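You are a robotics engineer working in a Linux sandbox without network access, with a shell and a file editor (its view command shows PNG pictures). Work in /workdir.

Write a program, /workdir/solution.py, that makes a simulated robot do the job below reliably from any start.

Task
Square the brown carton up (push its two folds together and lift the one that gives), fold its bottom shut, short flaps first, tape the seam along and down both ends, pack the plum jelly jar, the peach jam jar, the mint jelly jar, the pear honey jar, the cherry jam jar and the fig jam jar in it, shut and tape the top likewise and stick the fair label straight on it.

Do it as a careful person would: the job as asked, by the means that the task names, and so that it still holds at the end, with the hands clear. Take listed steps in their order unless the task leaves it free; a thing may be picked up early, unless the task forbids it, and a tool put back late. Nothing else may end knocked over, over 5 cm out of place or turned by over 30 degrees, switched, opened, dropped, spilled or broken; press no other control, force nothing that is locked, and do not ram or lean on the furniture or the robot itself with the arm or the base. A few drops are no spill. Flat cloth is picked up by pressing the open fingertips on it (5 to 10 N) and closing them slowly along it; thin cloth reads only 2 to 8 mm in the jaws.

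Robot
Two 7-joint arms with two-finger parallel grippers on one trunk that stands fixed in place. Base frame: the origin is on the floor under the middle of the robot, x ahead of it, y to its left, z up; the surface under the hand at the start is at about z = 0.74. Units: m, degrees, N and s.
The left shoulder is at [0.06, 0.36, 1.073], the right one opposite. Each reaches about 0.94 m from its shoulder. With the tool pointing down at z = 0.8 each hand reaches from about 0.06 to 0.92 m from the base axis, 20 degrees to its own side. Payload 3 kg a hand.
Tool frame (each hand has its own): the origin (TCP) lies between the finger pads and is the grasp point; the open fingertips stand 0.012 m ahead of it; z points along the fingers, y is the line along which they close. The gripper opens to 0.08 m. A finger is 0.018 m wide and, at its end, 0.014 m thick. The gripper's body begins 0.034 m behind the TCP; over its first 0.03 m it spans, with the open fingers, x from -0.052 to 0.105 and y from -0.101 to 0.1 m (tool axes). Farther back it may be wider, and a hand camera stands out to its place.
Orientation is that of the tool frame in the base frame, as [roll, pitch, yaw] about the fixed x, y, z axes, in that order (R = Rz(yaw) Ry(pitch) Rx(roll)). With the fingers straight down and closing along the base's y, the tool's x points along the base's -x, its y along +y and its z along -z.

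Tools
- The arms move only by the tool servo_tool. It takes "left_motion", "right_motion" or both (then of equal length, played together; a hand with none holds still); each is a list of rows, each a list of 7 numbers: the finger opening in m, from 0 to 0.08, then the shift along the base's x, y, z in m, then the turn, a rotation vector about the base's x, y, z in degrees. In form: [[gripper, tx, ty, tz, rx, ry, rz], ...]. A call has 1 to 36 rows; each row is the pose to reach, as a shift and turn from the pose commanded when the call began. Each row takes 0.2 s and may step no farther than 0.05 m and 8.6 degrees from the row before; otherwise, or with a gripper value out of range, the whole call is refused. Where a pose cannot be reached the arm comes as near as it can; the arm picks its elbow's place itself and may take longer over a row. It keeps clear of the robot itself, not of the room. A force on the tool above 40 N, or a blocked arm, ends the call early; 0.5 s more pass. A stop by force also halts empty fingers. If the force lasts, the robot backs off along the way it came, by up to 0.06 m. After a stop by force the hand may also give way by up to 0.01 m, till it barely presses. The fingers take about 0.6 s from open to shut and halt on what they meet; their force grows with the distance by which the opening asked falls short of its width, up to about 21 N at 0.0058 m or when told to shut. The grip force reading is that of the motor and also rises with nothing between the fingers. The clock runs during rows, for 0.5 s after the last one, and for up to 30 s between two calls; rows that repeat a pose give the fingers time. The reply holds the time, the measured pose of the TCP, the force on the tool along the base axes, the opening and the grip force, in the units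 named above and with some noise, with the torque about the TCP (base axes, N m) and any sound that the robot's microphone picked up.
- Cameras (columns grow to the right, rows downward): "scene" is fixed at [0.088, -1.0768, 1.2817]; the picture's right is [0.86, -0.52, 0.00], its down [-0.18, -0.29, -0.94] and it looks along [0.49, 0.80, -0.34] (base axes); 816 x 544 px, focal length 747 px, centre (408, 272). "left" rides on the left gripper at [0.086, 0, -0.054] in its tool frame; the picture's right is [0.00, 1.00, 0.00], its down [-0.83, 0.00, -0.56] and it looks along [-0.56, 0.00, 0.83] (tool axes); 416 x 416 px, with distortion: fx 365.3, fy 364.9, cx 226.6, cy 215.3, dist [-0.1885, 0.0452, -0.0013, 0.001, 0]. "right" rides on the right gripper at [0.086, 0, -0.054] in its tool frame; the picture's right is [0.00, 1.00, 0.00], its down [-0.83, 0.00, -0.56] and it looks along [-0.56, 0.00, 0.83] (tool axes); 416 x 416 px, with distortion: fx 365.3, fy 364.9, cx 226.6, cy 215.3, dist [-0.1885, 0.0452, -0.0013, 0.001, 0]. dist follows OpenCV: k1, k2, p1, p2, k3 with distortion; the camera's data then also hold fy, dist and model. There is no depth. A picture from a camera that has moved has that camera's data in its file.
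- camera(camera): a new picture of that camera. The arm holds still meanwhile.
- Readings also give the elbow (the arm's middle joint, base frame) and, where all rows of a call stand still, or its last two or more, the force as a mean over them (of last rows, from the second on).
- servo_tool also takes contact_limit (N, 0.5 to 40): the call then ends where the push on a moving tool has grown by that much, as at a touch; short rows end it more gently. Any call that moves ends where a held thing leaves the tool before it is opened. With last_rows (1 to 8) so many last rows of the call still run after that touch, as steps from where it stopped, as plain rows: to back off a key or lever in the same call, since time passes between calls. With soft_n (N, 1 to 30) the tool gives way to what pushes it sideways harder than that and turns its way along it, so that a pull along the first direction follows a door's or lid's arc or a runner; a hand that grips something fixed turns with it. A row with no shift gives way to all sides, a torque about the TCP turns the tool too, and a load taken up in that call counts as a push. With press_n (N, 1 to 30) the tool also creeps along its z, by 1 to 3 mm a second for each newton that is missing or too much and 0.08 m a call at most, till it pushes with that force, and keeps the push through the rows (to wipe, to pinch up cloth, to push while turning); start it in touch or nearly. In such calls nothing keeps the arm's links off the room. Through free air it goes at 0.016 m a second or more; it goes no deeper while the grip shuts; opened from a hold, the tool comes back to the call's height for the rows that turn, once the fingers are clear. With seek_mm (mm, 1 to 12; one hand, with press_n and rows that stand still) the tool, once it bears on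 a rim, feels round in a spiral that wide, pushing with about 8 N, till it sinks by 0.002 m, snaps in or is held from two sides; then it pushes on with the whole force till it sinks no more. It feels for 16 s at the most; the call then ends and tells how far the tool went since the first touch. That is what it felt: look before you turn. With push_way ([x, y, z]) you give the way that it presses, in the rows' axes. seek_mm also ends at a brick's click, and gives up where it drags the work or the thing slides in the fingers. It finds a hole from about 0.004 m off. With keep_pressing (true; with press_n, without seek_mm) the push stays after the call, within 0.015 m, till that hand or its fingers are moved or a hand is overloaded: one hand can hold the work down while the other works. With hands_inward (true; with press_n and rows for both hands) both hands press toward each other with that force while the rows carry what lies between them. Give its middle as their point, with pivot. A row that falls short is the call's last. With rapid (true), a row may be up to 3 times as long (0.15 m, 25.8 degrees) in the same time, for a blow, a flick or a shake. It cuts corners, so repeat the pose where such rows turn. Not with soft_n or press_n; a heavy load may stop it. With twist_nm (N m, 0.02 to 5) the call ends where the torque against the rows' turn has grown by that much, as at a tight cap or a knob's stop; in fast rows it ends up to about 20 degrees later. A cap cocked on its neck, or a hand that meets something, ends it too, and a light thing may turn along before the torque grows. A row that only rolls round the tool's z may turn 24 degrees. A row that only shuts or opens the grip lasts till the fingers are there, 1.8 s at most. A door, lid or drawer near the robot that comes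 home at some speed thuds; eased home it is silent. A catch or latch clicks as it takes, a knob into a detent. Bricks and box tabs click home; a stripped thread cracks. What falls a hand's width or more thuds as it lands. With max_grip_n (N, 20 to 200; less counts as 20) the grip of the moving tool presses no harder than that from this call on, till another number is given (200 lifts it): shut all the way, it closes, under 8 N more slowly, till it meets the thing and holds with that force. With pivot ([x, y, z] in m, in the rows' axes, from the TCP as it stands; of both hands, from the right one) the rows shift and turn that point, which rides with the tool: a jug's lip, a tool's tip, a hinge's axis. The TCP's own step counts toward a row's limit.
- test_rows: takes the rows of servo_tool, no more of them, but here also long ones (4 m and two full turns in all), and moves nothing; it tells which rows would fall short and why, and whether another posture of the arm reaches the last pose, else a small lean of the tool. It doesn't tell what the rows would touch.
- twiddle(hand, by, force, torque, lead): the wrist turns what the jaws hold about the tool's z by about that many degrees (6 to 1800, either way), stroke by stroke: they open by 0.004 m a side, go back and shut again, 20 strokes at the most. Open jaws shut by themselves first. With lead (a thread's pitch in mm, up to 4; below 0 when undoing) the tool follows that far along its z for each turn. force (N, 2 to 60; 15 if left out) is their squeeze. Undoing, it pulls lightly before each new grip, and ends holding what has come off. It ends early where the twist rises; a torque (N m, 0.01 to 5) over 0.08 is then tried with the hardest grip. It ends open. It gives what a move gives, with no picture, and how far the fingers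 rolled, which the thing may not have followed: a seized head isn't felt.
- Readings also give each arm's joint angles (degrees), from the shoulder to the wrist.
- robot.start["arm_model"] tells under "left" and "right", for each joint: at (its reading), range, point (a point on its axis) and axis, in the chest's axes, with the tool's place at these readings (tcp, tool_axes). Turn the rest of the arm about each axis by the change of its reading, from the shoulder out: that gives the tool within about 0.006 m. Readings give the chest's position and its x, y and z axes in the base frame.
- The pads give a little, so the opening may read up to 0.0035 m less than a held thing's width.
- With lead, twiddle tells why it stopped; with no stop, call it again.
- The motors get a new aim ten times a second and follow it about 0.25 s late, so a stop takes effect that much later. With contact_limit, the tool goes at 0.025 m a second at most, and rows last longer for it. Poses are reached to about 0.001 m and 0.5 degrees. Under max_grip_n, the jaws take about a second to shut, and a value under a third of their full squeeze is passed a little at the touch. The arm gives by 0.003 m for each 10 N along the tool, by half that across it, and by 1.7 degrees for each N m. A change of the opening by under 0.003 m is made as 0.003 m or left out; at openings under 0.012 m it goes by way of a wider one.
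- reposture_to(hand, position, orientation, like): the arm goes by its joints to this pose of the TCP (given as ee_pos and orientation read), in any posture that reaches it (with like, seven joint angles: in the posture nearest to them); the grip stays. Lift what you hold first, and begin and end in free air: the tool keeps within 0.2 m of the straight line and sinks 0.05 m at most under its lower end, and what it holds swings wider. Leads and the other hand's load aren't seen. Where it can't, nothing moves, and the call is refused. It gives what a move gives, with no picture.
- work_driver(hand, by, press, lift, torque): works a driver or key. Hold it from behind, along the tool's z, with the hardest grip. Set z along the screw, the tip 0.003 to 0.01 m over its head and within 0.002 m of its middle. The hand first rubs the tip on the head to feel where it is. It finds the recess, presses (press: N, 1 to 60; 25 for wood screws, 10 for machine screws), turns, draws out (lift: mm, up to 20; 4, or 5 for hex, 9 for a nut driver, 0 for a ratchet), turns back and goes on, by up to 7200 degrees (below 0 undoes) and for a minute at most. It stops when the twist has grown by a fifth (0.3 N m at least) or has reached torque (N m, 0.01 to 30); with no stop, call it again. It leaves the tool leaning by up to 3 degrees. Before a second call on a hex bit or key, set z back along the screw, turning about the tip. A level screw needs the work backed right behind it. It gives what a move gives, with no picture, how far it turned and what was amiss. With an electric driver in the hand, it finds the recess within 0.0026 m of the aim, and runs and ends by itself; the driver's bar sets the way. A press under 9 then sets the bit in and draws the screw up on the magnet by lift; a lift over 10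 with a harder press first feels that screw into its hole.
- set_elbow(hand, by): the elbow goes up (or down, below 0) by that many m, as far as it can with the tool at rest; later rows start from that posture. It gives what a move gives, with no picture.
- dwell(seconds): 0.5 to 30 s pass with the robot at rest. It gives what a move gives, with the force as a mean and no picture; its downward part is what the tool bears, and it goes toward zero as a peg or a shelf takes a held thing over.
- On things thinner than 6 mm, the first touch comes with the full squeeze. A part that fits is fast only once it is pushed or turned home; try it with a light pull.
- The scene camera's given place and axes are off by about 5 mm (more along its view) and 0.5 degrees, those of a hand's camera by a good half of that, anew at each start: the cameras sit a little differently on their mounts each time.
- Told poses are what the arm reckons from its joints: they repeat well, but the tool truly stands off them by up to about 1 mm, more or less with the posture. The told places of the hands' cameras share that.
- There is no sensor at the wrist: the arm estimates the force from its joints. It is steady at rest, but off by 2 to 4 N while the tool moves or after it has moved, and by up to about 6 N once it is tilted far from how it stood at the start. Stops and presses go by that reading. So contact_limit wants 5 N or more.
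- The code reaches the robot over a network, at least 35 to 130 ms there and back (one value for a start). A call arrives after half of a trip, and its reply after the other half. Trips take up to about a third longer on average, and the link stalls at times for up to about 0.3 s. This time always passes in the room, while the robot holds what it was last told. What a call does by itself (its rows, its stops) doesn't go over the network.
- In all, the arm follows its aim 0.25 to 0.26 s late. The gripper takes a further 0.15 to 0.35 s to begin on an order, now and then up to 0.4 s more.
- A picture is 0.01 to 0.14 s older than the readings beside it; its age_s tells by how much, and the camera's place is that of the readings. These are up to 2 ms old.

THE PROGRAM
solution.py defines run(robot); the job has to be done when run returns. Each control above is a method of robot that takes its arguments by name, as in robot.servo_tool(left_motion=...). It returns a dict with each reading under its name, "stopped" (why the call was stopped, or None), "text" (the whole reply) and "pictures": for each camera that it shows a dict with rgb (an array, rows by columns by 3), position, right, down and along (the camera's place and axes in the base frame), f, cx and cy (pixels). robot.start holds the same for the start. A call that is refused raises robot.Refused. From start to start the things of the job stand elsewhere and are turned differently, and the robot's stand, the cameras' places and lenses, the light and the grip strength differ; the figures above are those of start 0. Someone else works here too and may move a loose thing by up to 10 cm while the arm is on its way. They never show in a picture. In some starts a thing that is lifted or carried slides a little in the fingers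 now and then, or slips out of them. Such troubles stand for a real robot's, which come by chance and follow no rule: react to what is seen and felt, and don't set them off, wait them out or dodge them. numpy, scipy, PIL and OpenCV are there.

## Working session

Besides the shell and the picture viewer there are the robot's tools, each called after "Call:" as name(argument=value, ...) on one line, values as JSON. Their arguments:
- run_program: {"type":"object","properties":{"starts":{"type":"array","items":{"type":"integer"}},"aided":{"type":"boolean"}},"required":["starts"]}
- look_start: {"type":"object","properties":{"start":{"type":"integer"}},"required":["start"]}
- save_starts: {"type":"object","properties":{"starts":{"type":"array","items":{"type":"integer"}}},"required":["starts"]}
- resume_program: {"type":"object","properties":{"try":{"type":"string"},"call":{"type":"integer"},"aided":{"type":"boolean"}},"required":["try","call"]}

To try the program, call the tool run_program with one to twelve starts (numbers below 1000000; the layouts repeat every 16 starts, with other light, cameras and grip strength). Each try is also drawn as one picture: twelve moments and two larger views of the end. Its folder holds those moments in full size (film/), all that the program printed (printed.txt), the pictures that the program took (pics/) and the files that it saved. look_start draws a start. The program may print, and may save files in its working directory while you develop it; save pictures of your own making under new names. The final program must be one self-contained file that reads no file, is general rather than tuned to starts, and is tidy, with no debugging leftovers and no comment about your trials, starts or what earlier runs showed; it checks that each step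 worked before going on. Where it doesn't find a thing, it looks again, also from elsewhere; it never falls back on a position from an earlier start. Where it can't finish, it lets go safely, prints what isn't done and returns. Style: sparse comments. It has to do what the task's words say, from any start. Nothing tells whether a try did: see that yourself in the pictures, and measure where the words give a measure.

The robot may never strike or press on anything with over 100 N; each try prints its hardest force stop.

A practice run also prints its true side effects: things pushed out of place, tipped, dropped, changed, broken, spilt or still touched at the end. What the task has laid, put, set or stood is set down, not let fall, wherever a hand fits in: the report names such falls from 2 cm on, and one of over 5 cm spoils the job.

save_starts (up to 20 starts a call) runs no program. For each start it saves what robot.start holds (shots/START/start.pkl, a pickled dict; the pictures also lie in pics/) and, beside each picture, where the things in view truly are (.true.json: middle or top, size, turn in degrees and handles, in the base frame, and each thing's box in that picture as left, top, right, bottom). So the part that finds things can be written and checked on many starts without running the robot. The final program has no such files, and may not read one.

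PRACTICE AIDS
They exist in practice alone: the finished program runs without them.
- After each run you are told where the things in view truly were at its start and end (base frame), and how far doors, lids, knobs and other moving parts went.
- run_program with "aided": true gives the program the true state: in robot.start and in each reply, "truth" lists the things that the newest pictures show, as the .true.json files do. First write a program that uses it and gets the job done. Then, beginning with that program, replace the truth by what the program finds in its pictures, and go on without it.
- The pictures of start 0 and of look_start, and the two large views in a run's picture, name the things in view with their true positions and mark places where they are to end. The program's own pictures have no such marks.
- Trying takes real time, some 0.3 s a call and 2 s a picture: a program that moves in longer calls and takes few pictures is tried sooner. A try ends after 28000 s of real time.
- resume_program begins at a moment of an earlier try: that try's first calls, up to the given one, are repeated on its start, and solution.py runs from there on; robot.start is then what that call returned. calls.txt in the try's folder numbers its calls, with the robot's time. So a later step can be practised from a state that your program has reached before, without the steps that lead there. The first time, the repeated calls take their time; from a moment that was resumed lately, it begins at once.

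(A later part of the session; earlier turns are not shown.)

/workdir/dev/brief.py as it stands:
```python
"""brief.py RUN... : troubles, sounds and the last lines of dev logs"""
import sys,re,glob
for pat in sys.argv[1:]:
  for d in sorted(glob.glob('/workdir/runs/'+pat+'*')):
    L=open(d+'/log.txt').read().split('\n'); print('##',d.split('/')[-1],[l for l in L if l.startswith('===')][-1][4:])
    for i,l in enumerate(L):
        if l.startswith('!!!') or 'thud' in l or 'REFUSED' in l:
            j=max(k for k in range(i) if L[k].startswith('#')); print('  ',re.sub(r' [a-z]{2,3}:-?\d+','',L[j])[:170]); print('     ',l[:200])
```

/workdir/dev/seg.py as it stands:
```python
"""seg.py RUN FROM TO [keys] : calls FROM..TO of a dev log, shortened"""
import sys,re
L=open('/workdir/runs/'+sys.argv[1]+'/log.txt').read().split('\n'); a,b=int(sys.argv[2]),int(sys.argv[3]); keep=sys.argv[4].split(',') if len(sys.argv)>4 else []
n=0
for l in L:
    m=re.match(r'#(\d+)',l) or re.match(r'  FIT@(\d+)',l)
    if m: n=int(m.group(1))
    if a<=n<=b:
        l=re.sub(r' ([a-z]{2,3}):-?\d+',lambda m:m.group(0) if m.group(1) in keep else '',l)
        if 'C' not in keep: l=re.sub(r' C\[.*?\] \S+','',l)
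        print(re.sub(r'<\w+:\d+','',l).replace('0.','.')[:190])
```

```bash
cd /workdir; python dev/brief.py 063; for s in 16 19 20 24; do echo "--- $s"; grep -n "open_folds" -A1 runs/063_start$s/log.txt | cut -c1-330 | head -40; done
```

```text
## 063_start16 STEP 13 end, after call 540, real 1986 s
   #47 67s park_jars:868 | r [0.662,-0.364,0.896] F[-1,1,1] o0.0000 m58/4 
      !!! TROUBLE in making room round the carton: stopped in row 3 (right hand): the held thing left the tool; the commanded pose is now the measured one
   #310 551s take_jar:846<pack:897 | l [0.757,0.522,0.817] F[2,1,2] o0.0739 m50/2  C[0.663,-0.171,0.787] 172.0/90 
      !!! TROUBLE in packing the jars: stopped in row 1 (left hand): the force on the tool changed by as much as was asked; the commanded pose now lies on the row's line, as far along as the tool got
   #444 802s lay_tape:1150<tape:1139 | r [0.717,-0.423,1.037] F[-1,0,-1] o0.0000 m73/4  C[0.662,-0.171,0.787] 172.0/90
          TEXT heard: thud
   #444 802s lay_tape:1150<tape:1139 | r [0.717,-0.423,1.037] F[-1,0,-1] o0.0000 m73/4  C[0.662,-0.171,0.787] 172.0/90
      !!! TROUBLE in taping the top: stopped in row 5 (right hand): the held thing left the tool; the commanded pose is now the measured one
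## 063_start17 STEP 13 end, after call 460, real 1787 s
## 063_start18 STEP 12 sticking the label on, after call 474, real 1900 s
   #280 518s turn_over:1051 | l [0.693,-0.05,0.808] F[-2,-2,0] o0.0799 m31/2 | r [0.666,-0.245,0.804] F[-1,0,2] o0.0799 m48/2  C[0.669,-0.22,0.787] 172.0/90
      !!! TROUBLE in turning the carton over: stopped in row 9 (left hand): the arm was blocked (hand on something outside); the commanded pose is now the measured one
   #485 907s shut:537<peel_label:1193 | l [0.663,0.267,0.833] F[2,-1,1] o0.0004 m40/5  C[0.662,-0.17,0.787] 173.0/90
      !!! TROUBLE in sticking the label on: stopped in row 1 (left hand): the force on the tool passed its limit at 40 N (the readings are from after the stop); the commanded pose is now the measured one
   #498 928s laid_label:1230<stick_label:1239 | r [0.6,-0.135,1.06] F[0,-1,-1] o0.0799 m62/4  C[0.662,-0.17,0.787] 173.0/90
        #500 REFUSED reposture_to it found no way there; nothing moved
   #498 928s laid_label:1230<stick_label:1239 | r [0.6,-0.135,1.06] F[0,-1,-1] o0.0799 m62/4  C[0.662,-0.17,0.787] 173.0/90
      !!! TROUBLE in sticking the label on: it found no way there; nothing moved
   #513 946s laid_label:1230<stick_label:1239 | r [0.599,-0.136,1.059] F[1,0,0] o0.0799 m62/4  C[0.662,-0.17,0.787] 173.0/90
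        #515 REFUSED reposture_to it found no way there; nothing moved
   #513 946s laid_label:1230<stick_label:1239 | r [0.599,-0.136,1.059] F[1,0,0] o0.0799 m62/4  C[0.662,-0.17,0.787] 173.0/90
      !!! TROUBLE in sticking the label on: it found no way there; nothing moved
   #528 966s laid_label:1230<stick_label:1239 | r [0.599,-0.135,1.06] F[0,-1,0] o0.0799 m62/4  C[0.662,-0.17,0.787] 173.0/90
        #530 REFUSED reposture_to it found no way there; nothing moved
   #528 966s laid_label:1230<stick_label:1239 | r [0.599,-0.135,1.06] F[0,-1,0] o0.0799 m62/4  C[0.662,-0.17,0.787] 173.0/90
      !!! TROUBLE in sticking the label on: it found no way there; nothing moved
## 063_start19 STEP 13 end, after call 501, real 1925 s
   #35 47s shut:537<take_jar:847 | l [0.872,0.166,0.798] F[0,0,0] o0.0000 m32/2  C[0.739,-0.021,0.742] -103.0/0
      !!! TROUBLE in making room round the carton: the fingers missed a jar
   #133 187s open_folds:942<square:965 | l [0.706,0.075,0.755] F[1,2,0] o0.0400 m29/2 | r [0.703,-0.271,0.851] F[0,-2,0] o0.0400 m29/7  C[0.704,-0.043,0.756] -90.0/5
      !!! TROUBLE in squaring the carton: stopped in row 28 (left hand): the force on the tool passed its limit at 40 N (the readings are from after the stop); the commanded pose is now the measured one
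## 063_start20 STEP 6 taping the bottom, after call 201, real 679 s
   #108 147s open_folds:939<square:965 | l [0.702,0.07,0.754] F[-2,1,2] o0.0399 m9/7 q[21,52,3,88,5,37,109] | r [0.705,-0.317,0.757] F[1,-2,0] o0.0395 m39/7  C[0.703,-0.05,0
      !!! TROUBLE in squaring the carton: stopped in row 6 (left hand): the force on the tool passed its limit at 40 N (the readings are from after the stop); the commanded pose is now the measured one
   #122 172s open_folds:939<square:965 | l [0.702,0.07,0.754] F[1,1,2] o0.0395 m10/7 q[22,52,2,88,6,37,109] | r [0.706,-0.317,0.755] F[-1,-1,0] o0.0395 m46/7  C[0.703,-0.05,
      !!! TROUBLE in squaring the carton: stopped in row 6 (left hand): the force on the tool passed its limit at 40 N (the readings are from after the stop); the commanded pose is now the measured one
   #142 211s open_folds:947<square:965 | l [0.707,0.067,0.756] F[-1,1,3] o0.0395 m38/2 | r [0.705,-0.31,0.803] F[1,-2,0] o0.0395 m47/7  C[0.705,-0.056,0.742] -90.0/0
      !!! TROUBLE in squaring the carton: stopped in row 1 (left hand): the force on the tool passed its limit at 40 N (the readings are from after the stop); the commanded pose is now the measured one
   #185 322s fold_short:1017 | l [0.548,-0.078,0.982] F[2,-1,1] o0.0794 m63/4 | r [0.802,-0.118,0.983] F[0,-1,-1] o0.0794 m16/4  C[0.703,-0.17,0.868] -10.0/87
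          TEXT heard: thud
   #219 374s lay_tape:1150<tape:1139 | r [0.807,-0.209,1.12] F[0,-1,-4] o0.0220 m5/4 q[-6,59,16,30,35,99,50]  C[0.729,-0.155,0.859] 7.0/90
      !!! TROUBLE in taping the bottom: right hand out of reach, approached as far as the arm can: row 11 (row 11: the arm is stretched; short by 0.01 m and 2.0 degrees)
   #223 381s reposture:545<let_go:761 | l [0.58,0.32,1.1] F[2,1,2] o0.0508 m53/4 q[-17,-6,21,121,2,65,2]  C[0.724,-0.156,0.859] 8.0/90
        #224 REFUSED reposture_to it found no way there; nothing moved
   #225 385s overlook:803<see_box:822 | l [0.618,0.069,1.222] F[2,1,0] o0.0798 m53/4 | r [0.618,-0.232,1.223] F[1,-2,0] o0.0794 m68/4  C[0.697,-0.122,0.859] 13.0/90
          TEXT heard: thud
   #240 403s scan:778<search:782 | r [0.601,-0.17,1.163] F[2,1,5] o0.0794 m71/4  C[0.697,-0.122,0.859] 13.0/90
      !!! TROUBLE in taping the bottom: stopped in row 9 (left hand): the arm was blocked (hand on something outside); the commanded pose is now the measured one
   #266 440s scan:778<search:782 | r [0.521,-0.449,1.1] F[0,0,0] o0.0794 m43/4  C[0.694,-0.124,0.859] 13.0/90
      !!! TROUBLE in taping the bottom: the tape gun isn't in sight
   #293 475s scan:778<search:782 | r [0.52,-0.45,1.1] F[0,-2,0] o0.0794 m43/4  C[0.688,-0.125,0.859] 13.0/90
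      !!! TROUBLE in taping the bottom: the tape gun isn't in sight
   #320 510s scan:778<search:782 | r [0.521,-0.45,1.1] F[0,-1,0] o0.0794 m43/4  C[0.682,-0.127,0.859] 12.0/90
      !!! TROUBLE in taping the bottom: the tape gun isn't in sight
## 063_start22 STEP 13 end, after call 484, real 1822 s
   #36 48s park_jars:868 | l [0.859,0.125,0.899] F[-1,0,-1] o0.0430 m41/4  C[0.735,-0.015,0.742] -110.0/0
          TEXT heard: thud
   #37 49s put_down:766<park_jars:869 | l [0.858,0.128,0.899] F[1,-1,1] o0.0058 m41/4  C[0.735,-0.015,0.742] -110.0/0
      !!! TROUBLE in making room round the carton: stopped in row 1 (left hand): the held thing left the tool; the commanded pose is now the measured one
## 063_start24 STEP 13 end, after call 466, real 1750 s
   #113 159s open_folds:945<square:965 | r [0.711,-0.299,0.823] F[2,-1,-2] o0.0399 m35/7  C[0.706,-0.056,0.742] -88.0/0
      !!! TROUBLE in squaring the carton: stopped in row 8 (left hand): the force on the tool passed its limit at 40 N (the readings are from after the stop); the commanded pose is now the measured one
## 063_start25 STEP 0 making room round the carton, after call 0, real 0 s
   #35 44s shut:537<take_jar:847 | l [0.845,0.145,0.798] F[1,0,0] o0.0000 m35/2  C[0.75,-0.028,0.742] -90.0/0
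      !!! TROUBLE in making room round the carton: the fingers missed a jar
   #56 67s take_jar:845<park_jars:867 | l [0.919,0.091,0.84] F[2,-2,0] o0.0738 m1/4 q[13,85,15,27,-19,35,5] 
      !!! TROUBLE in making room round the carton: left hand out of reach, approached as far as the arm can: row 4 (row 4: the arm is stretched; short by 0.016 m and 0.0 degrees)
   #77 91s take_jar:845<park_jars:867 | l [0.92,0.091,0.837] F[2,-2,0] o0.0738 m1/4 q[13,85,15,27,-20,34,5] 
      !!! TROUBLE in making room round the carton: left hand out of reach, approached as far as the arm can: row 4 (row 4: the arm is stretched; short by 0.012 m and 0.0 degrees)
   #98 117s take_jar:845<park_jars:867 | l [0.919,0.09,0.84] F[2,0,0] o0.0738 m0/4 q[14,85,13,26,-16,35,4] 
      !!! TROUBLE in making room round the carton: left hand out of reach, approached as far as the arm can: row 4 (row 4: the arm is stretched; short by 0.015 m and 0.0 degrees)
   #119 142s take_jar:845<park_jars:867 | l [0.919,0.09,0.84] F[2,-1,-2] o0.0738 m1/4 q[14,85,12,27,-16,34,4] 
      !!! TROUBLE in making room round the carton: left hand out of reach, approached as far as the arm can: row 4 (row 4: the arm is stretched; short by 0.015 m and 0.0 degrees)
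   #140 166s take_jar:845<park_jars:867 | l [0.92,0.09,0.842] F[2,0,-2] o0.0738 m1/4 q[12,85,18,26,-23,35,6] 
      !!! TROUBLE in making room round the carton: left hand out of reach, approached as far as the arm can: row 4 (row 4: the arm is stretched; short by 0.017 m and 0.0 degrees)
   #161 190s take_jar:845<park_jars:867 | l [0.919,0.091,0.837] F[2,-2,-1] o0.0738 m6/4 q[15,82,6,32,-8,32,2] 
      !!! TROUBLE in making room round the carton: left hand out of reach, approached as far as the arm can: row 4 (row 4: the arm is stretched; short by 0.012 m and 0.0 degrees)
   #182 212s take_jar:845<park_jars:867 | l [0.919,0.089,0.841] F[3,-2,0] o0.0738 m0/4 q[14,85,13,26,-16,35,4] 
      !!! TROUBLE in making room round the carton: left hand out of reach, approached as far as the arm can: row 4 (row 4: the arm is stretched; short by 0.017 m and 0.0 degrees)
   #203 234s take_jar:845<park_jars:867 | l [0.919,0.089,0.841] F[2,-1,-1] o0.0738 m2/4 q[14,84,13,28,-16,34,4] 
      !!! TROUBLE in making room round the carton: left hand out of reach, approached as far as the arm can: row 4 (row 4: the arm is stretched; short by 0.016 m and 0.0 degrees)
   #224 258s take_jar:845<park_jars:867 | l [0.92,0.09,0.839] F[2,-2,-1] o0.0738 m1/4 q[13,85,15,27,-19,34,5] 
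      !!! TROUBLE in making room round the carton: left hand out of reach, approached as far as the arm can: row 4 (row 4: the arm is stretched; short by 0.015 m and 0.0 degrees)
   #245 283s take_jar:845<park_jars:867 | l [0.92,0.091,0.839] F[3,-1,-2] o0.0738 m0/4 q[13,85,14,26,-18,35,4] 
      !!! TROUBLE in making room round the carton: left hand out of reach, approached as far as the arm can: row 4 (row 4: the arm is stretched; short by 0.016 m and 0.0 degrees)
   #266 307s take_jar:845<park_jars:867 | l [0.919,0.09,0.842] F[2,-2,-2] o0.0738 m0/4 q[14,85,13,26,-16,35,4] 
      !!! TROUBLE in making room round the carton: left hand out of reach, approached as far as the arm can: row 4 (row 4: the arm is stretched; short by 0.016 m and 0.0 degrees)
--- 16
111:#131 185s open_folds:938<square:965 | l [0.702,0.078,0.853] F[-1,1,0] o0.0399 m3/7 q[10,42,15,92,-6,45,115] | r [0.703,-0.319,0.856] F[0,0,0] o0.0399 m35/7  C[0.704,-0.045,0.742] -90.0/0 bw:178 lbf:0 ltf:0 lw:2 rbf:-0 rtf:-0 rw:2
112:#132 187s open_folds:939<square:965 | l [0.702,0.073,0.753] F[1,0,1] o0.0399 m11/7 q[22,52,2,88,7,37,107] | r [0.703,-0.314,0.756] F[1,1,0] o0.0399 m37/7  C[0.704,-0.045,0.742] -90.0/0 bw:178 lbf:0 ltf:0 lw:2 rbf:-0 rtf:-0 rw:2
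113:#133 188s open_folds:940<square:965 | l [0.703,0.067,0.753] F[1,10,1] o0.0399 m10/7 q[23,53,1,87,7,38,108] | r [0.703,-0.308,0.756] F[0,-8,2] o0.0399 m36/7  C[0.704,-0.047,0.742] -90.0/0 bw:178 lbf:0 ltf:0 lw:2 rbf:-0 rtf:-0 rw:2
114:#134 196s open_folds:942<square:965 | l [0.706,0.072,0.755] F[-2,13,16] o0.0399 m39/2 | r [0.703,-0.235,0.879] F[0,-3,2] o0.0399 m27/7  C[0.705,-0.047,0.746] -90.0/3 bw:117 lbf:0 ltf:0 lw:63 rbf:-0 rtf:-0 rw:63
115:#135 197s open_folds:942<square:965 | l [0.706,0.072,0.755] F[-3,14,16] o0.0399 m38/2 | r [0.703,-0.23,0.881] F[0,-3,2] o0.0399 m27/7  C[0.705,-0.047,0.746] -90.0/3 bw:115 lbf:0 ltf:0 lw:65 rbf:-0 rtf:-0 rw:65
116:#136 199s wait:541<open_folds:944 | l [0.706,0.072,0.755] F[-3,15,16] o0.0399 m38/2 | r [0.703,-0.23,0.881] F[0,-3,2] o0.0399 m27/7  C[0.705,-0.047,0.746] -90.0/3 bw:115 lbf:0 ltf:0 lw:65 rbf:-0 rtf:-0 rw:65
117:#137 202s open_folds:945<square:965 | r [0.703,-0.309,0.803] F[-1,0,1] o0.0399 m36/7  C[0.705,-0.054,0.745] -90.0/2 bw:157 lbf:0 ltf:0 lw:23 rbf:-0 rtf:-0 rw:23
118:#138 204s open_folds:947<square:965 | l [0.703,0.1,0.95] F[0,2,1] o0.0399 m19/7 | r [0.703,-0.325,0.953] F[0,1,0] o0.0399 m35/7  C[0.705,-0.054,0.742] -90.0/0 bbf:0 btf:0 bw:157 lw:23 rbf:0 rtf:0 rw:23
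119-#139 209s overlook:803<see_sleeve:808 | l [0.598,0.054,1.132] F[3,1,1] o0.0798 m70/4 | r [0.596,-0.248,1.133] F[0,0,0] o0.0798 m61/4  C[0.705,-0.054,0.742] -90.0/0 bbf:0 btf:0 bw:157 lbf:0 lw:23 rbf:0 rw:23
--- 19
109:#130 178s open_folds:938<square:965 | l [0.702,0.076,0.854] F[0,0,0] o0.0396 m30/2 | r [0.703,-0.319,0.856] F[0,1,1] o0.0400 m33/7  C[0.703,-0.046,0.742] -90.0/0 bbf:0 btf:0 bw:178 lbf:0 ltf:0 lw:2 rbf:-0
110:#131 180s open_folds:939<square:965 | l [0.703,0.072,0.754] F[0,1,1] o0.0396 m22/2 | r [0.703,-0.314,0.755] F[2,1,2] o0.0400 m34/7  C[0.703,-0.046,0.742] -90.0/0 bw:178 fbf:0 ftf:0 lbf:0 ltf:0 lw:2 rbf:-0
111:#132 181s open_folds:940<square:965 | l [0.703,0.067,0.754] F[1,10,0] o0.0396 m22/2 | r [0.703,-0.308,0.754] F[2,-7,0] o0.0400 m33/7  C[0.703,-0.047,0.742] -90.0/0 bbf:0 bw:178 ftf:0 lbf:0 ltf:0 lw:2 rbf:-0
112:#133 187s open_folds:942<square:965 | l [0.706,0.075,0.755] F[1,2,0] o0.0400 m29/2 | r [0.703,-0.271,0.851] F[0,-2,0] o0.0400 m29/7  C[0.704,-0.043,0.756] -90.0/5 bbf:0 btf:0 bw:147 lbf:0 ltf:0 lw:33 rbf:-0
113-    TEXT stopped in row 28 (left hand): the force on the tool passed its limit at 40 N (the readings are from after the stop); the commanded pose is now the measured one
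--
125:#146 210s open_folds:938<square:965 | l [0.704,0.08,0.854] F[-1,0,1] o0.0396 m8/7 q[18,41,5,92,4,45,110] | r [0.707,-0.317,0.856] F[1,2,1] o0.0400 m43/7  C[0.704,-0.045,0.742] -90.0/0 bw:170 lbf:0 ltf:0 lw:10 rbf:-0 rtf:-0 rw:10
126:#147 212s open_folds:939<square:965 | l [0.704,0.075,0.754] F[0,0,1] o0.0396 m10/7 q[21,52,3,88,6,37,108] | r [0.706,-0.312,0.756] F[0,1,2] o0.0400 m46/7  C[0.704,-0.045,0.742] -90.0/0 bw:170 lbf:0 ltf:0 lw:10 rbf:-0 rtf:-0 rw:10
127:#148 213s open_folds:940<square:965 | l [0.704,0.067,0.754] F[1,5,0] o0.0396 m10/7 q[22,53,2,87,6,38,109] | r [0.706,-0.304,0.757] F[0,-4,2] o0.0400 m45/7  C[0.705,-0.048,0.742] -90.0/0 bw:170 lbf:0 ltf:0 lw:10 rbf:-0 rtf:-0 rw:10
128:#149 221s open_folds:942<square:965 | l [0.707,0.071,0.755] F[-1,9,15] o0.0400 m38/2 | r [0.706,-0.231,0.877] F[1,-2,1] o0.0400 m34/7  C[0.707,-0.049,0.754] -90.0/2 bw:119 lbf:0 ltf:0 lw:61 rbf:-0 rtf:-0 rw:61
129:#150 222s open_folds:942<square:965 | l [0.707,0.072,0.755] F[0,7,14] o0.0396 m38/2 | r [0.705,-0.228,0.88] F[0,-1,0] o0.0400 m34/7  C[0.707,-0.048,0.755] -90.0/2 bw:118 lbf:0 ltf:0 lw:62 rbf:-0 rtf:-0 rw:62
130:#151 224s wait:541<open_folds:944 | l [0.707,0.072,0.755] F[0,9,14] o0.0396 m38/2 | r [0.705,-0.228,0.88] F[0,-1,1] o0.0400 m34/7  C[0.707,-0.048,0.755] -90.0/2 bw:118 lbf:0 ltf:0 lw:62 rbf:-0 rtf:-0 rw:62
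131:#152 227s open_folds:945<square:965 | r [0.706,-0.307,0.804] F[1,1,1] o0.0400 m44/7  C[0.705,-0.051,0.746] -89.0/2 bw:157 lbf:0 ltf:0 lw:23 rbf:-0 rtf:-0 rw:23
132:#153 228s open_folds:947<square:965 | l [0.704,0.102,0.951] F[1,1,-1] o0.0396 m18/7 | r [0.707,-0.324,0.953] F[1,1,0] o0.0400 m40/7  C[0.705,-0.05,0.742] -89.0/0 bbf:0 btf:0 bw:157 lw:23 rbf:-0 rtf:-0 rw:23
133-#154 233s overlook:803<see_sleeve:808 | l [0.6,0.055,1.132] F[1,-1,-1] o0.0796 m70/4 | r [0.6,-0.246,1.133] F[0,1,1] o0.0799 m62/4  C[0.705,-0.05,0.742] -89.0/0 bbf:0 btf:0 bw:157 lbf:0 lw:23 rbf:-0 rw:23
--- 20
90:#107 145s open_folds:938<square:965 | l [0.702,0.074,0.853] F[1,0,2] o0.0395 m6/7 q[16,41,8,92,0,44,113] | r [0.705,-0.322,0.856] F[0,-1,-1] o0.0395 m37/7  C[0.703,-0.05,0.742] -90.0/0 bw:178 lbf:0 ltf:0 lw:2 rbf:-0 rtf:-0 rw:2
91:#108 147s open_folds:939<square:965 | l [0.702,0.07,0.754] F[-2,1,2] o0.0399 m9/7 q[21,52,3,88,5,37,109] | r [0.705,-0.317,0.757] F[1,-2,0] o0.0395 m39/7  C[0.703,-0.05,0.742] -90.0/0 bw:178 lbf:0 ltf:0 lw:2 rbf:-0 rtf:-0 rw:2
92-    TEXT stopped in row 6 (left hand): the force on the tool passed its limit at 40 N (the readings are from after the stop); the commanded pose is now the measured one
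--
104:#121 170s open_folds:938<square:965 | l [0.703,0.075,0.853] F[3,0,1] o0.0395 m8/7 q[19,41,5,92,3,44,111] | r [0.706,-0.321,0.856] F[0,0,1] o0.0395 m43/7  C[0.703,-0.05,0.742] -90.0/0 bw:178 lbf:0 ltf:0 lw:2 rbf:-0 rtf:-0 rw:2
105:#122 172s open_folds:939<square:965 | l [0.702,0.07,0.754] F[1,1,2] o0.0395 m10/7 q[22,52,2,88,6,37,109] | r [0.706,-0.317,0.755] F[-1,-1,0] o0.0395 m46/7  C[0.703,-0.05,0.742] -90.0/0 bw:178 lbf:0 ltf:0 lw:2 rbf:-0 rtf:-0 rw:2
106-    TEXT stopped in row 6 (left hand): the force on the tool passed its limit at 40 N (the readings are from after the stop); the commanded pose is now the measured one
--
118:#135 194s open_folds:938<square:965 | l [0.702,0.075,0.853] F[2,0,1] o0.0395 m8/7 q[18,41,5,92,3,45,110] | r [0.705,-0.321,0.856] F[0,-2,0] o0.0395 m46/7  C[0.703,-0.05,0.742] -90.0/0 bw:178 lbf:0 ltf:0 lw:2 rbf:-0 rtf:-0 rw:2
119:#136 196s open_folds:939<square:965 | l [0.703,0.071,0.754] F[0,1,4] o0.0395 m10/7 q[21,52,2,88,6,37,108] | r [0.705,-0.316,0.757] F[0,-2,-1] o0.0395 m49/7  C[0.703,-0.05,0.742] -90.0/0 bw:178 lbf:0 ltf:0 lw:2 rbf:-0 rtf:-0 rw:2
120:#137 197s open_folds:940<square:965 | l [0.704,0.064,0.754] F[1,7,3] o0.0395 m10/7 q[22,53,2,87,6,38,109] | r [0.705,-0.311,0.756] F[-1,-9,-1] o0.0395 m48/7  C[0.704,-0.05,0.742] -90.0/0 bw:178 lbf:0 ltf:0 lw:2 rbf:-0 rtf:-0 rw:2
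121:#138 205s open_folds:942<square:965 | l [0.706,0.07,0.756] F[-3,13,20] o0.0399 m39/2 | r [0.704,-0.234,0.877] F[0,-3,0] o0.0395 m37/7  C[0.705,-0.05,0.747] -90.0/2 bw:115 lbf:0 ltf:0 lw:65 rbf:-0 rtf:-0 rw:65
122:#139 205s open_folds:942<square:965 | l [0.706,0.07,0.756] F[-4,14,22] o0.0399 m38/2 | r [0.704,-0.232,0.88] F[0,-3,-1] o0.0395 m36/7  C[0.705,-0.05,0.748] -90.0/2 bw:114 lbf:0 ltf:0 lw:66 rbf:-0 rtf:-0 rw:66
123:#140 208s wait:541<open_folds:944 | l [0.706,0.07,0.756] F[-4,14,22] o0.0399 m38/2 | r [0.704,-0.232,0.88] F[0,-3,-1] o0.0395 m36/7  C[0.705,-0.05,0.748] -90.0/2 bw:114 lbf:0 ltf:0 lw:66 rbf:-0 rtf:-0 rw:66
124:#141 210s open_folds:945<square:965 | r [0.704,-0.311,0.804] F[1,-1,0] o0.0395 m47/7  C[0.705,-0.049,0.746] -90.0/2 bw:156 lbf:0 ltf:0 lw:24 rbf:-0 rtf:-0 rw:24
125:#142 211s open_folds:947<square:965 | l [0.707,0.067,0.756] F[-1,1,3] o0.0395 m38/2 | r [0.705,-0.31,0.803] F[1,-2,0] o0.0395 m47/7  C[0.705,-0.056,0.742] -90.0/0 bw:156 lbf:0 ltf:0 lw:24 rbf:-0 rtf:-0 rw:24
126-    TEXT stopped in row 1 (left hand): the force on the tool passed its limit at 40 N (the readings are from after the stop); the commanded pose is now the measured one
--- 24
90:#107 143s open_folds:938<square:965 | l [0.699,0.075,0.854] F[0,0,-1] o0.0399 m4/7 q[15,41,10,93,-1,44,115] | r [0.712,-0.322,0.856] F[2,1,-1] o0.0399 m37/7  C[0.703,-0.052,0.742] -88.0/0 btf:0 bw:178 lbf:0 ltf:0 lw:2 rbf:-0 rw:2
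91:#108 145s open_folds:939<square:965 | l [0.7,0.07,0.753] F[1,0,-1] o0.0399 m10/7 q[23,52,1,89,8,37,109] | r [0.712,-0.317,0.756] F[3,1,-1] o0.0399 m38/7  C[0.703,-0.052,0.742] -88.0/0 btf:0 bw:178 lbf:0 ltf:0 lw:2 rbf:-0 rw:2
92:#109 146s open_folds:940<square:965 | l [0.701,0.063,0.753] F[1,7,-1] o0.0399 m9/7 q[24,53,0,88,8,38,110] | r [0.711,-0.311,0.756] F[0,-6,-1] o0.0399 m37/7  C[0.703,-0.051,0.742] -88.0/0 bw:178 ftf:0 lbf:0 ltf:0 lw:2 rbf:-0 rw:2
93:#110 154s open_folds:942<square:965 | l [0.703,0.068,0.755] F[0,12,12] o0.0399 m39/2 | r [0.71,-0.238,0.879] F[4,-5,2] o0.0399 m28/7  C[0.705,-0.051,0.746] -89.0/3 bbf:0 bw:117 lbf:0 ltf:0 lw:63 rbf:-0 rw:63
94:#111 155s open_folds:942<square:965 | l [0.703,0.069,0.755] F[1,10,13] o0.0399 m39/2 | r [0.71,-0.234,0.881] F[4,-5,2] o0.0399 m28/7  C[0.706,-0.051,0.746] -89.0/3 bbf:0 bw:115 lbf:0 ltf:0 lw:65 rbf:-0 rw:65
95:#112 157s wait:541<open_folds:944 | l [0.703,0.069,0.755] F[1,11,13] o0.0399 m39/2 | r [0.71,-0.234,0.881] F[4,-4,2] o0.0399 m28/7  C[0.706,-0.051,0.746] -89.0/3 bbf:0 bw:115 lbf:0 ltf:0 lw:65 rbf:-0 rw:65
96:#113 159s open_folds:945<square:965 | r [0.711,-0.299,0.823] F[2,-1,-2] o0.0399 m35/7  C[0.706,-0.056,0.742] -88.0/0 bbf:0 bw:156 lbf:0 ltf:0 lw:24 rbf:-0 rw:24
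97-    TEXT stopped in row 8 (left hand): the force on the tool passed its limit at 40 N (the readings are from after the stop); the commanded pose is now the measured one
```

```bash
cd /workdir; python dev/seg.py 063_start20 143 200 C,lbf,rbf,lw,rw,fbf,bbf | cut -c1-230; for s in 16 17 18 19 22 24; do grep "fold_short" runs/063_start$s/log.txt | cut -c1-260 | sed -n 2,6p; echo; done
```

```text
#143 212s let_go:755 | r [.704,-.321,.851] F[0,-2,-1] o.0546 m46/7  C[.705,-.056,.742] -9.0/0 lbf:0 lw:24 rbf:-0 rw:24
#144 215s let_go:756 | r [.706,-.321,1.079] F[0,-2,-1] o.0546 m36/7  C[.705,-.056,.742] -9.0/0 fbf:0 lbf:0 lw:24
#145 216s let_go:755 | l [.706,.102,.792] F[0,0,1] o.0546 m44/2  C[.705,-.056,.742] -9.0/0 fbf:0 lbf:0 lw:24
#146 218s let_go:756 | l [.706,.102,1.042] F[0,-1,0] o.0546 m33/7  C[.705,-.056,.742] -9.0/0 bbf:0 lbf:0 lw:24 rw:24
#147 221s reposture:545 | l [.58,.321,1.1] F[1,0,2] o.0546 m53/4 q[-19,-6,22,121,2,65,2]  C[.705,-.056,.742] -9.0/0 bbf:0 rbf:-0 rw:24
#148 224s reposture:545 | r [.58,-.45,1.1] F[0,0,0] o.0546 m54/4 q[-8,-5,-2,120,0,65,-10]  C[.705,-.056,.742] -9.0/0 bbf:0 rbf:-0 rw:24
#149 227s overlook:803 | l [.598,.05,1.132] F[1,0,0] o.0798 m69/4 | r [.598,-.251,1.133] F[1,-2,0] o.0794 m62/4  C[.705,-.056,.742] -9.0/0 bbf:0 lbf:0 lw:24 rbf:-0 rw:24
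  FIT@151 [ .7055 -.0566] [-9.   22.9] share [.92, .91, .32, .92, .32] sd [.3 .3] [.1 .2] err [ .5 -.6] dyaw -.0  C[.705,-.056,.742] -9.0/0 bbf:0 fbf:0 lbf:0 lw:24 rbf:-0 rw:24
#152 232s overbend:954 | l [.535,.062,.96] F[2,0,2] o.0696 m39/4 | r [.705,-.319,.985] F[0,-2,0] o.0395 m37/7  C[.705,-.056,.742] -9.0/0 bbf:0 lbf:0 rbf:-0 rw:24
#153 236s overbend:955 | l [.587,-.088,.762] F[1,-1,1] o.0696 m2/7 q[-9,81,63,107,-148,80,117] | r [.706,-.32,.785] F[0,-1,-1] o.0395 m44/7  C[.705,-.056,.742] -9.0/0 bbf:0 fbf:0 lbf:0 rbf:-
#154 237s overbend:956 | l [.588,-.089,.758] F[2,-1,16] o.0696 m1/7 q[-8,81,63,107,-149,80,118]  C[.705,-.056,.742] -9.0/0 bbf:0 fbf:-0 lbf:0 rbf:-0 rw:24
#155 242s overbend:957 | r [.705,-.083,.848] F[0,-2,1] o.0395 m20/7  C[.705,-.055,.742] -9.0/0 fbf:-0 rbf:-0 rw:135
#156 254s wait:541 | l [.588,-.089,.758] F[2,0,16] o.0696 m1/7 q[-8,81,63,107,-149,80,118] | r [.705,-.083,.848] F[0,-2,0] o.0395 m20/7  C[.705,-.055,.742] -9.0/0 fbf:-0 rbf:-0 rw:135
#157 259s overbend:959 | r [.706,-.249,.987] F[0,-2,-1] o.0395 m31/7  C[.705,-.055,.742] -9.0/0 bbf:0 fbf:-0 lbf:0 lw:92 rbf:-0 rw:92
#158 260s overbend:960 | l [.527,-.088,.797] F[1,1,0] o.0696 m0/7 q[-11,79,68,119,-145,88,119]  C[.705,-.055,.742] -9.0/0 bbf:0 fbf:-0 lbf:0 rbf:-0 rw:92
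#159 262s overbend:961 | l [.536,.062,.959] F[1,3,2] o.0696 m21/2  C[.705,-.055,.742] -9.0/0 bbf:0 lbf:0 lw:92 rbf:-0 rw:92
#160 268s overlook:803 | l [.601,.044,1.133] F[2,1,1] o.0798 m28/2 | r [.6,-.257,1.133] F[1,-1,0] o.0794 m62/4  C[.705,-.055,.742] -9.0/0 bbf:0 lbf:0 lw:92 rbf:-0 rw:92
  FIT@162 [ .7045 -.0557] [-89.7  92.2] share [.88, .89] sd [.2 .3] [.1 .2] err [-.5 -.7] dyaw .3  C[.705,-.055,.742] -9.0/0 bbf:0 fbf:-0 lbf:0 lw:92 rbf:-0 rw:92
#163 269s wait:541 | l [.601,.044,1.133] F[2,1,1] o.0798 m28/2 | r [.6,-.257,1.133] F[1,-1,0] o.0794 m62/4  C[.705,-.055,.742] -9.0/0 bbf:0 lbf:0 lw:92 rbf:-0 rw:92
=== STEP 3 standing it bottom up, after call 163, real 504 s
#164 271s overlook:803 | l [.6,.044,1.132] F[2,2,1] o.0798 m27/2 | r [.6,-.256,1.133] F[1,-1,-1] o.0794 m62/4  C[.705,-.055,.742] -9.0/0 bbf:0 lbf:0 lw:92 rbf:-0 rw:92
  FIT@166 [ .7045 -.0556] [-89.7  92.3] share [.9] sd [.2 .3] [.1 .2] err [-.5 -.6] dyaw .3  C[.705,-.055,.742] -9.0/0 bbf:0 fbf:-0 lbf:0 lw:92 rbf:-0 rw:92
#167 273s stand_up:979 | l [.479,.18,1.02] F[2,0,-1] o.0598 m16/2 | r [.58,-.45,1.1] F[0,-1,-1] o.0794 m54/4  C[.705,-.055,.742] -9.0/0 bbf:0 fbf:-0 lbf:0 lw:92
#168 278s reposture:545 | l [.506,-.052,.911] F[1,0,1] o.0598 m46/4 q[74,26,-18,128,-113,62,68]  C[.705,-.055,.742] -9.0/0 bbf:0 fbf:-0 lbf:0 lw:92 rbf:-0 rw:92
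#169 280s stand_up:981 | l [.604,-.05,.899] F[0,1,1] o.0598 m44/5  C[.705,-.055,.742] -9.0/0 bbf:0 fbf:-0 lbf:0 lw:92 rbf:-0 rw:92
#170 281s shut:537 | l [.604,-.05,.899] F[0,1,3] o.0032 m44/5  C[.703,-.055,.742] -9.0/1 bbf:-6 fbf:-0 lbf:0 lw:92 rbf:-0 rw:92
#171 288s stand_up:983 | l [.691,-.024,1.02] F[1,0,-1] o.0032 m46/4  C[.66,-.171,.917] -8.0/90 bbf:-2 fbf:-0 lbf:0 lw:85 rbf:-0 rw:85
#172 289s release_flap:989 | l [.69,-.024,.975] F[1,0,0] o.0032 m50/4  C[.66,-.171,.872] -8.0/90 bbf:-2 fbf:-0 lbf:0 lw:85 rbf:-0 rw:85
#173 291s lower:524 | l [.69,-.024,.962] F[2,1,4] o.0032 m50/4  C[.659,-.171,.859] -8.0/90 bbf:-2 fbf:-0 lbf:0 lw:85 rbf:-0 rw:85
#174 294s release_flap:991 | l [.69,-.024,.963] F[2,0,0] o.0497 m50/4  C[.659,-.171,.859] -8.0/90 bbf:-2 fbf:-0 lbf:0 lw:85 rbf:-0 rw:85
#175 294s release_flap:992 | l [.69,-.023,1.051] F[2,0,1] o.0497 m43/4  C[.659,-.171,.859] -8.0/90 bbf:-2 fbf:-0 lbf:0 lw:85 rbf:-0 rw:85
#176 297s reposture:545 | l [.586,.126,1.223] F[1,1,1] o.0497 m68/4 q[21,2,3,93,0,84,-31]  C[.659,-.171,.859] -8.0/90 bbf:-2 fbf:-0 lbf:0 lw:85 rbf:-0
#177 298s wait:541 | l [.586,.126,1.223] F[1,1,1] o.0497 m68/4 | r [.58,-.45,1.1] F[1,-2,0] o.0794 m54/4  C[.659,-.171,.859] -8.0/90 bbf:-2 fbf:-0 lbf:0 lw:85 rbf:-0
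=== STEP 4 folding the short bottom flaps, after call 177, real 568 s
#178 300s overlook:803 | l [.574,.051,1.223] F[2,0,1] o.0794 m61/4 | r [.574,-.251,1.223] F[1,-1,-1] o.0794 m70/4  C[.659,-.171,.859] -8.0/90 bbf:-2 fbf:-0 lbf:0 lw:85 rbf:-0 rw:85
  FIT@180 [ .6754 -.098 ] [-8.  85.4  1.4 -.2  .   1.2] share [.87, .7, .69] sd [.3 .3] [.2 .3 .4 .4 .5 .4] err [.2 .5] dyaw .0  C[.659,-.171,.859] -8.0/90 bbf:-2 fbf:-0 lbf:0 lw:85 rbf:-0 r
#181 303s fold_short:1013 | l [.507,-.073,1.014] F[2,0,1] o.0794 m69/4 | r [.843,-.123,1.013] F[1,-1,0] o.0794 m31/4  C[.659,-.171,.859] -8.0/90 bbf:-2 fbf:-0 lbf:0 lw:85 rbf:-0 rw:85
#182 308s fold_short:1014 | l [.553,-.079,.911] F[8,0,18] o.0801 m60/6 | r [.799,-.117,.911] F[-10,-3,20] o.0801 m22/4  C[.66,-.17,.859] -1.0/90 fbf:-1 lbf:86 lw:87 rbf:86 rw:87
#183 310s fold_short:1015 | l [.549,-.079,.87] F[4,1,3] o.0798 m58/6 | r [.801,-.116,.868] F[-1,0,3] o.0798 m25/4  C[.66,-.171,.859] -1.0/90 lbf:156 lw:87 rbf:155 rw:87
#184 320s wait:541 | l [.549,-.079,.869] F[3,0,3] o.0798 m58/6 | r [.802,-.117,.868] F[-1,0,3] o.0798 m25/4  C[.66,-.171,.859] -1.0/90 lbf:156 lw:87 rbf:156 rw:87
#185 322s fold_short:1017 | l [.548,-.078,.982] F[2,-1,1] o.0794 m63/4 | r [.802,-.118,.983] F[0,-1,-1] o.0794 m16/4  C[.703,-.17,.868] -1.0/87 bbf:-1 fbf:-2 lbf:109 lw:92 rbf:111 rw:92
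    TEXT heard: thud
#186 325s overlook:803 | l [.569,.052,1.223] F[2,-1,1] o.0794 m63/4 | r [.57,-.248,1.223] F[0,-2,-1] o.0794 m69/4  C[.73,-.155,.859] 7.0/90 bbf:-1 fbf:-1 lbf:94 lw:87 rbf:94
  FIT@188 [ .7233 -.0811] [ 7.  87.8 9.  9.  -.1 -.2] share [.87, .88, .73] sd [.2 .3] [.2 .2 8.  8.  .6 .5] err [-.5 -.1] dyaw .0  C[.73,-.155,.859] 7.0/90 bbf:-1 fbf:-1 lbf:94 lw:87 rbf:94
#189 326s wait:541 | l [.569,.052,1.223] F[2,-1,1] o.0794 m63/4 | r [.57,-.248,1.224] F[0,-2,-1] o.0794 m69/4  C[.73,-.155,.859] 7.0/90 bbf:-1 fbf:-1 lbf:94 lw:87 rbf:94
=== STEP 5 folding the long bottom flaps, after call 189, real 627 s
#190 327s overlook:803 | l [.618,.069,1.223] F[2,0,0] o.0794 m53/4 | r [.619,-.231,1.223] F[1,0,0] o.0794 m68/4  C[.73,-.155,.859] 7.0/90 bbf:-1 fbf:-1 lbf:94 lw:87 rbf:94 rw:87
  FIT@192 [ .7234 -.0813] [ 7.1 87.7 9.  9.   .3  .4] share [.87, .58] sd [.2 .3] [.2 .2 8.  8.  .5 .5] err [-.5 -.4] dyaw .1  C[.73,-.155,.859] 7.0/90 bbf:-1 fbf:-1 lbf:94 lw:87 rbf:94 rw:8
#193 331s fold_long:1023 | l [.71,.017,.972] F[2,1,0] o.0595 m65/4 | r [.736,-.18,.972] F[1,-1,0] o.0595 m65/4  C[.73,-.155,.859] 7.0/90 bbf:-1 fbf:-1 lbf:94 lw:87 rbf:94 rw:87
#194 336s fold_long:1024 | l [.722,-.054,.932] F[-3,9,8] o.0598 m54/2 | r [.728,-.109,.932] F[0,-11,7] o.0598 m61/2  C[.73,-.155,.859] 7.0/90 bbf:78 fbf:76 lbf:94 lw:87 rbf:94 rw:87
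#195 337s fold_long:1025 | l [.722,-.054,.924] F[-3,11,8] o.0598 m54/2 | r [.728,-.108,.925] F[1,-12,7] o.0595 m61/2  C[.73,-.155,.859] 7.0/90 bbf:87 fbf:86 lbf:94 lw:87 rbf:94 rw:87
#196 344s wait:541 | l [.722,-.054,.924] F[-2,10,8] o.0598 m54/2 | r [.728,-.108,.924] F[2,-12,6] o.0595 m61/2  C[.73,-.155,.859] 7.0/90 bbf:88 fbf:87 lbf:94 lw:87 rbf:94 rw:87
#197 347s fold_long:1027 | l [.718,-.031,1.067] F[2,-1,0] o.0595 m52/4 | r [.73,-.131,1.066] F[1,-2,-1] o.0595 m58/4  C[.73,-.155,.859] 7.0/90 bbf:51 fbf:50 lbf:94 lw:87 rbf:94 rw:87
#198 350s overlook:803 | l [.618,.07,1.223] F[1,2,0] o.0794 m53/4 | r [.619,-.231,1.223] F[1,-2,0] o.0794 m68/4  C[.73,-.155,.859] 7.0/90 bbf:51 fbf:50 lbf:94 lw:87 rbf:94 rw:87
  FIT@200 [ .7232 -.0811] [ 7.5 87.6 9.  9.  51.1 5.2] share [.97, .97] sd [.2 .3] [.2 .2 8.  8.  .7 .7] err [-.3 -.1] dyaw .5  C[.73,-.155,.859] 7.0/90 bbf:51 fbf:50 lbf:94 lw:87 rbf:94 rw:
#172 293s fold_short:1014 | l [0.552,-0.079,0.911] F[9,2,18] o0.0800 m60/6 | r [0.797,-0.12,0.911] F[-8,1,18] o0.0800 m25/4  C[0.659,-0.171,0.859] -10.0/90 bbf:-2 lbf:83 ltf:0 lw:87 rbf:83 rtf:-0 rw:87
#173 295s fold_short:1015 | l [0.549,-0.079,0.869] F[2,2,4] o0.0798 m57/6 | r [0.799,-0.119,0.869] F[-2,1,3] o0.0800 m27/4  C[0.66,-0.171,0.859] -10.0/90 bw:93 lbf:155 ltf:0 lw:87 rbf:151 rtf:-0 rw:87
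#174 305s wait:541<fold_short:1016 | l [0.549,-0.079,0.869] F[2,2,4] o0.0798 m57/6 | r [0.799,-0.119,0.869] F[-2,1,3] o0.0800 m27/4  C[0.66,-0.171,0.859] -10.0/90 bw:93 lbf:155 ltf:0 lw:87 rbf:151 rtf:-0 rw:87
#175 307s fold_short:1017 | l [0.547,-0.078,0.981] F[0,2,0] o0.0796 m62/4 | r [0.801,-0.12,0.982] F[0,0,0] o0.0798 m19/4  C[0.664,-0.173,0.859] -8.0/90 bbf:-1 bw:91 fbf:-1 lbf:94 lw:89 rbf:91 rw:89

#148 245s fold_short:1014 | l [0.549,-0.078,0.904] F[7,0,6] o0.0800 m60/4 | r [0.796,-0.118,0.902] F[-6,-1,7] o0.0800 m26/4  C[0.657,-0.17,0.859] -10.0/90 fbf:-2 lbf:101 ltf:0 lw:87 rbf:107 rtf:-0 rw:87
#149 247s fold_short:1015 | l [0.547,-0.078,0.869] F[1,-1,2] o0.0800 m57/6 | r [0.798,-0.117,0.868] F[-2,0,4] o0.0800 m28/4  C[0.657,-0.17,0.859] -10.0/90 bw:93 lbf:154 ltf:0 lw:87 rbf:153 rtf:-0 rw:87
#150 257s wait:541<fold_short:1016 | l [0.547,-0.078,0.868] F[1,-1,2] o0.0800 m57/6 | r [0.798,-0.117,0.868] F[-2,0,4] o0.0800 m28/4  C[0.657,-0.17,0.859] -10.0/90 bw:93 lbf:154 ltf:0 lw:87 rbf:153 rtf:-0 rw:87
#151 258s fold_short:1017 | l [0.545,-0.077,0.981] F[-2,0,-2] o0.0800 m62/4 | r [0.799,-0.118,0.981] F[1,0,1] o0.0796 m20/4  C[0.661,-0.171,0.859] -8.0/90 bbf:-1 bw:91 fbf:-1 lbf:93 lw:89 rbf:93 rw:89

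#148 252s fold_short:1014 | l [0.55,-0.078,0.904] F[5,0,8] o0.0799 m60/6 | r [0.798,-0.118,0.903] F[-4,0,8] o0.0799 m24/4  C[0.658,-0.171,0.859] -10.0/90 fbf:-2 lbf:102 ltf:0 lw:87 rbf:106 rtf:0 rw:87
#149 255s fold_short:1015 | l [0.548,-0.078,0.869] F[3,-2,2] o0.0799 m57/6 | r [0.799,-0.118,0.868] F[-2,1,3] o0.0799 m26/4  C[0.658,-0.171,0.859] -10.0/90 bw:93 lbf:154 ltf:0 lw:87 rbf:154 rtf:0 rw:87
#150 264s wait:541<fold_short:1016 | l [0.548,-0.078,0.868] F[3,-1,2] o0.0799 m57/6 | r [0.799,-0.119,0.868] F[-2,1,3] o0.0799 m27/4  C[0.658,-0.171,0.859] -10.0/90 bw:93 lbf:155 ltf:0 lw:87 rbf:154 rtf:0 rw:87
#151 266s fold_short:1017 | l [0.547,-0.078,0.981] F[0,-1,-2] o0.0799 m62/4 | r [0.8,-0.119,0.982] F[-1,-1,0] o0.0796 m19/4  C[0.668,-0.174,0.859] -6.0/90 bbf:-1 bw:89 fbf:-1 lbf:94 lw:91 rbf:93 rw:91

#187 310s fold_short:1014 | l [0.55,-0.079,0.911] F[8,1,17] o0.0799 m60/4 | r [0.794,-0.119,0.912] F[-9,0,23] o0.0799 m26/4  C[0.656,-0.171,0.859] -10.0/90 fbf:-2 lbf:84 ltf:0 lw:87 rbf:84 rtf:-0 rw:87
#188 313s fold_short:1015 | l [0.547,-0.079,0.869] F[3,-1,2] o0.0799 m57/6 | r [0.796,-0.118,0.868] F[-2,2,3] o0.0799 m29/4  C[0.656,-0.172,0.859] -10.0/90 bw:93 lbf:152 ltf:0 lw:87 rbf:154 rtf:-0 rw:87
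#189 323s wait:541<fold_short:1016 | l [0.547,-0.079,0.869] F[2,-1,2] o0.0799 m57/6 | r [0.797,-0.12,0.868] F[-2,3,3] o0.0799 m29/4  C[0.656,-0.172,0.859] -10.0/90 bw:92 lbf:153 ltf:0 lw:88 rbf:155 rtf:-0 rw:88
#190 324s fold_short:1017 | l [0.545,-0.078,0.981] F[-1,1,-1] o0.0796 m62/4 | r [0.798,-0.12,0.983] F[-1,1,1] o0.0799 m22/4  C[0.665,-0.172,0.859] -6.0/90 bbf:-1 bw:89 fbf:-1 lbf:92 lw:91 rbf:94 rw:91

#173 288s fold_short:1014 | l [0.554,-0.078,0.912] F[6,-1,18] o0.0799 m60/6 | r [0.799,-0.118,0.913] F[-8,2,22] o0.0801 m22/4  C[0.661,-0.17,0.859] -10.0/90 bbf:-2 lbf:83 ltf:0 lw:87 rbf:84 rtf:-0 rw:87
#174 291s fold_short:1015 | l [0.55,-0.077,0.869] F[2,-1,3] o0.0799 m57/6 | r [0.802,-0.118,0.868] F[0,2,3] o0.0799 m24/4  C[0.661,-0.17,0.859] -10.0/90 bw:93 lbf:156 ltf:0 lw:87 rbf:154 rtf:-0 rw:87
#175 300s wait:541<fold_short:1016 | l [0.55,-0.077,0.869] F[2,-1,3] o0.0799 m57/6 | r [0.802,-0.118,0.868] F[0,2,3] o0.0799 m24/4  C[0.661,-0.17,0.859] -10.0/90 bw:93 lbf:156 ltf:0 lw:87 rbf:154 rtf:-0 rw:87
#176 302s fold_short:1017 | l [0.549,-0.077,0.982] F[-1,-2,-1] o0.0799 m62/4 | r [0.803,-0.119,0.981] F[2,2,-2] o0.0799 m16/4  C[0.675,-0.17,0.859] -5.0/90 bbf:-1 bw:89 fbf:-1 lbf:94 lw:91 rbf:93 rw:91

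#153 253s fold_short:1014 | l [0.552,-0.077,0.905] F[6,0,6] o0.0801 m60/4 | r [0.8,-0.115,0.902] F[-4,0,5] o0.0801 m24/4  C[0.661,-0.171,0.859] -10.0/90 bbf:-1 lbf:101 ltf:0 lw:87 rbf:107 rtf:0 rw:87
#154 255s fold_short:1015 | l [0.55,-0.077,0.87] F[3,0,2] o0.0801 m58/6 | r [0.802,-0.116,0.868] F[-1,1,2] o0.0801 m25/4  C[0.66,-0.171,0.859] -10.0/90 bw:93 lbf:155 ltf:0 lw:87 rbf:154 rtf:0 rw:87
#155 265s wait:541<fold_short:1016 | l [0.55,-0.077,0.869] F[3,-1,2] o0.0801 m58/6 | r [0.802,-0.116,0.868] F[0,2,1] o0.0801 m25/4  C[0.66,-0.171,0.859] -10.0/90 bw:93 lbf:155 ltf:0 lw:87 rbf:155 rtf:0 rw:87
#156 267s fold_short:1017 | l [0.549,-0.076,0.981] F[2,0,-2] o0.0801 m62/4 | r [0.802,-0.116,0.981] F[2,1,-4] o0.0798 m16/4  C[0.67,-0.171,0.859] -6.0/90 bbf:-1 bw:88 fbf:-1 lbf:94 lw:92 rbf:94 rw:92
```

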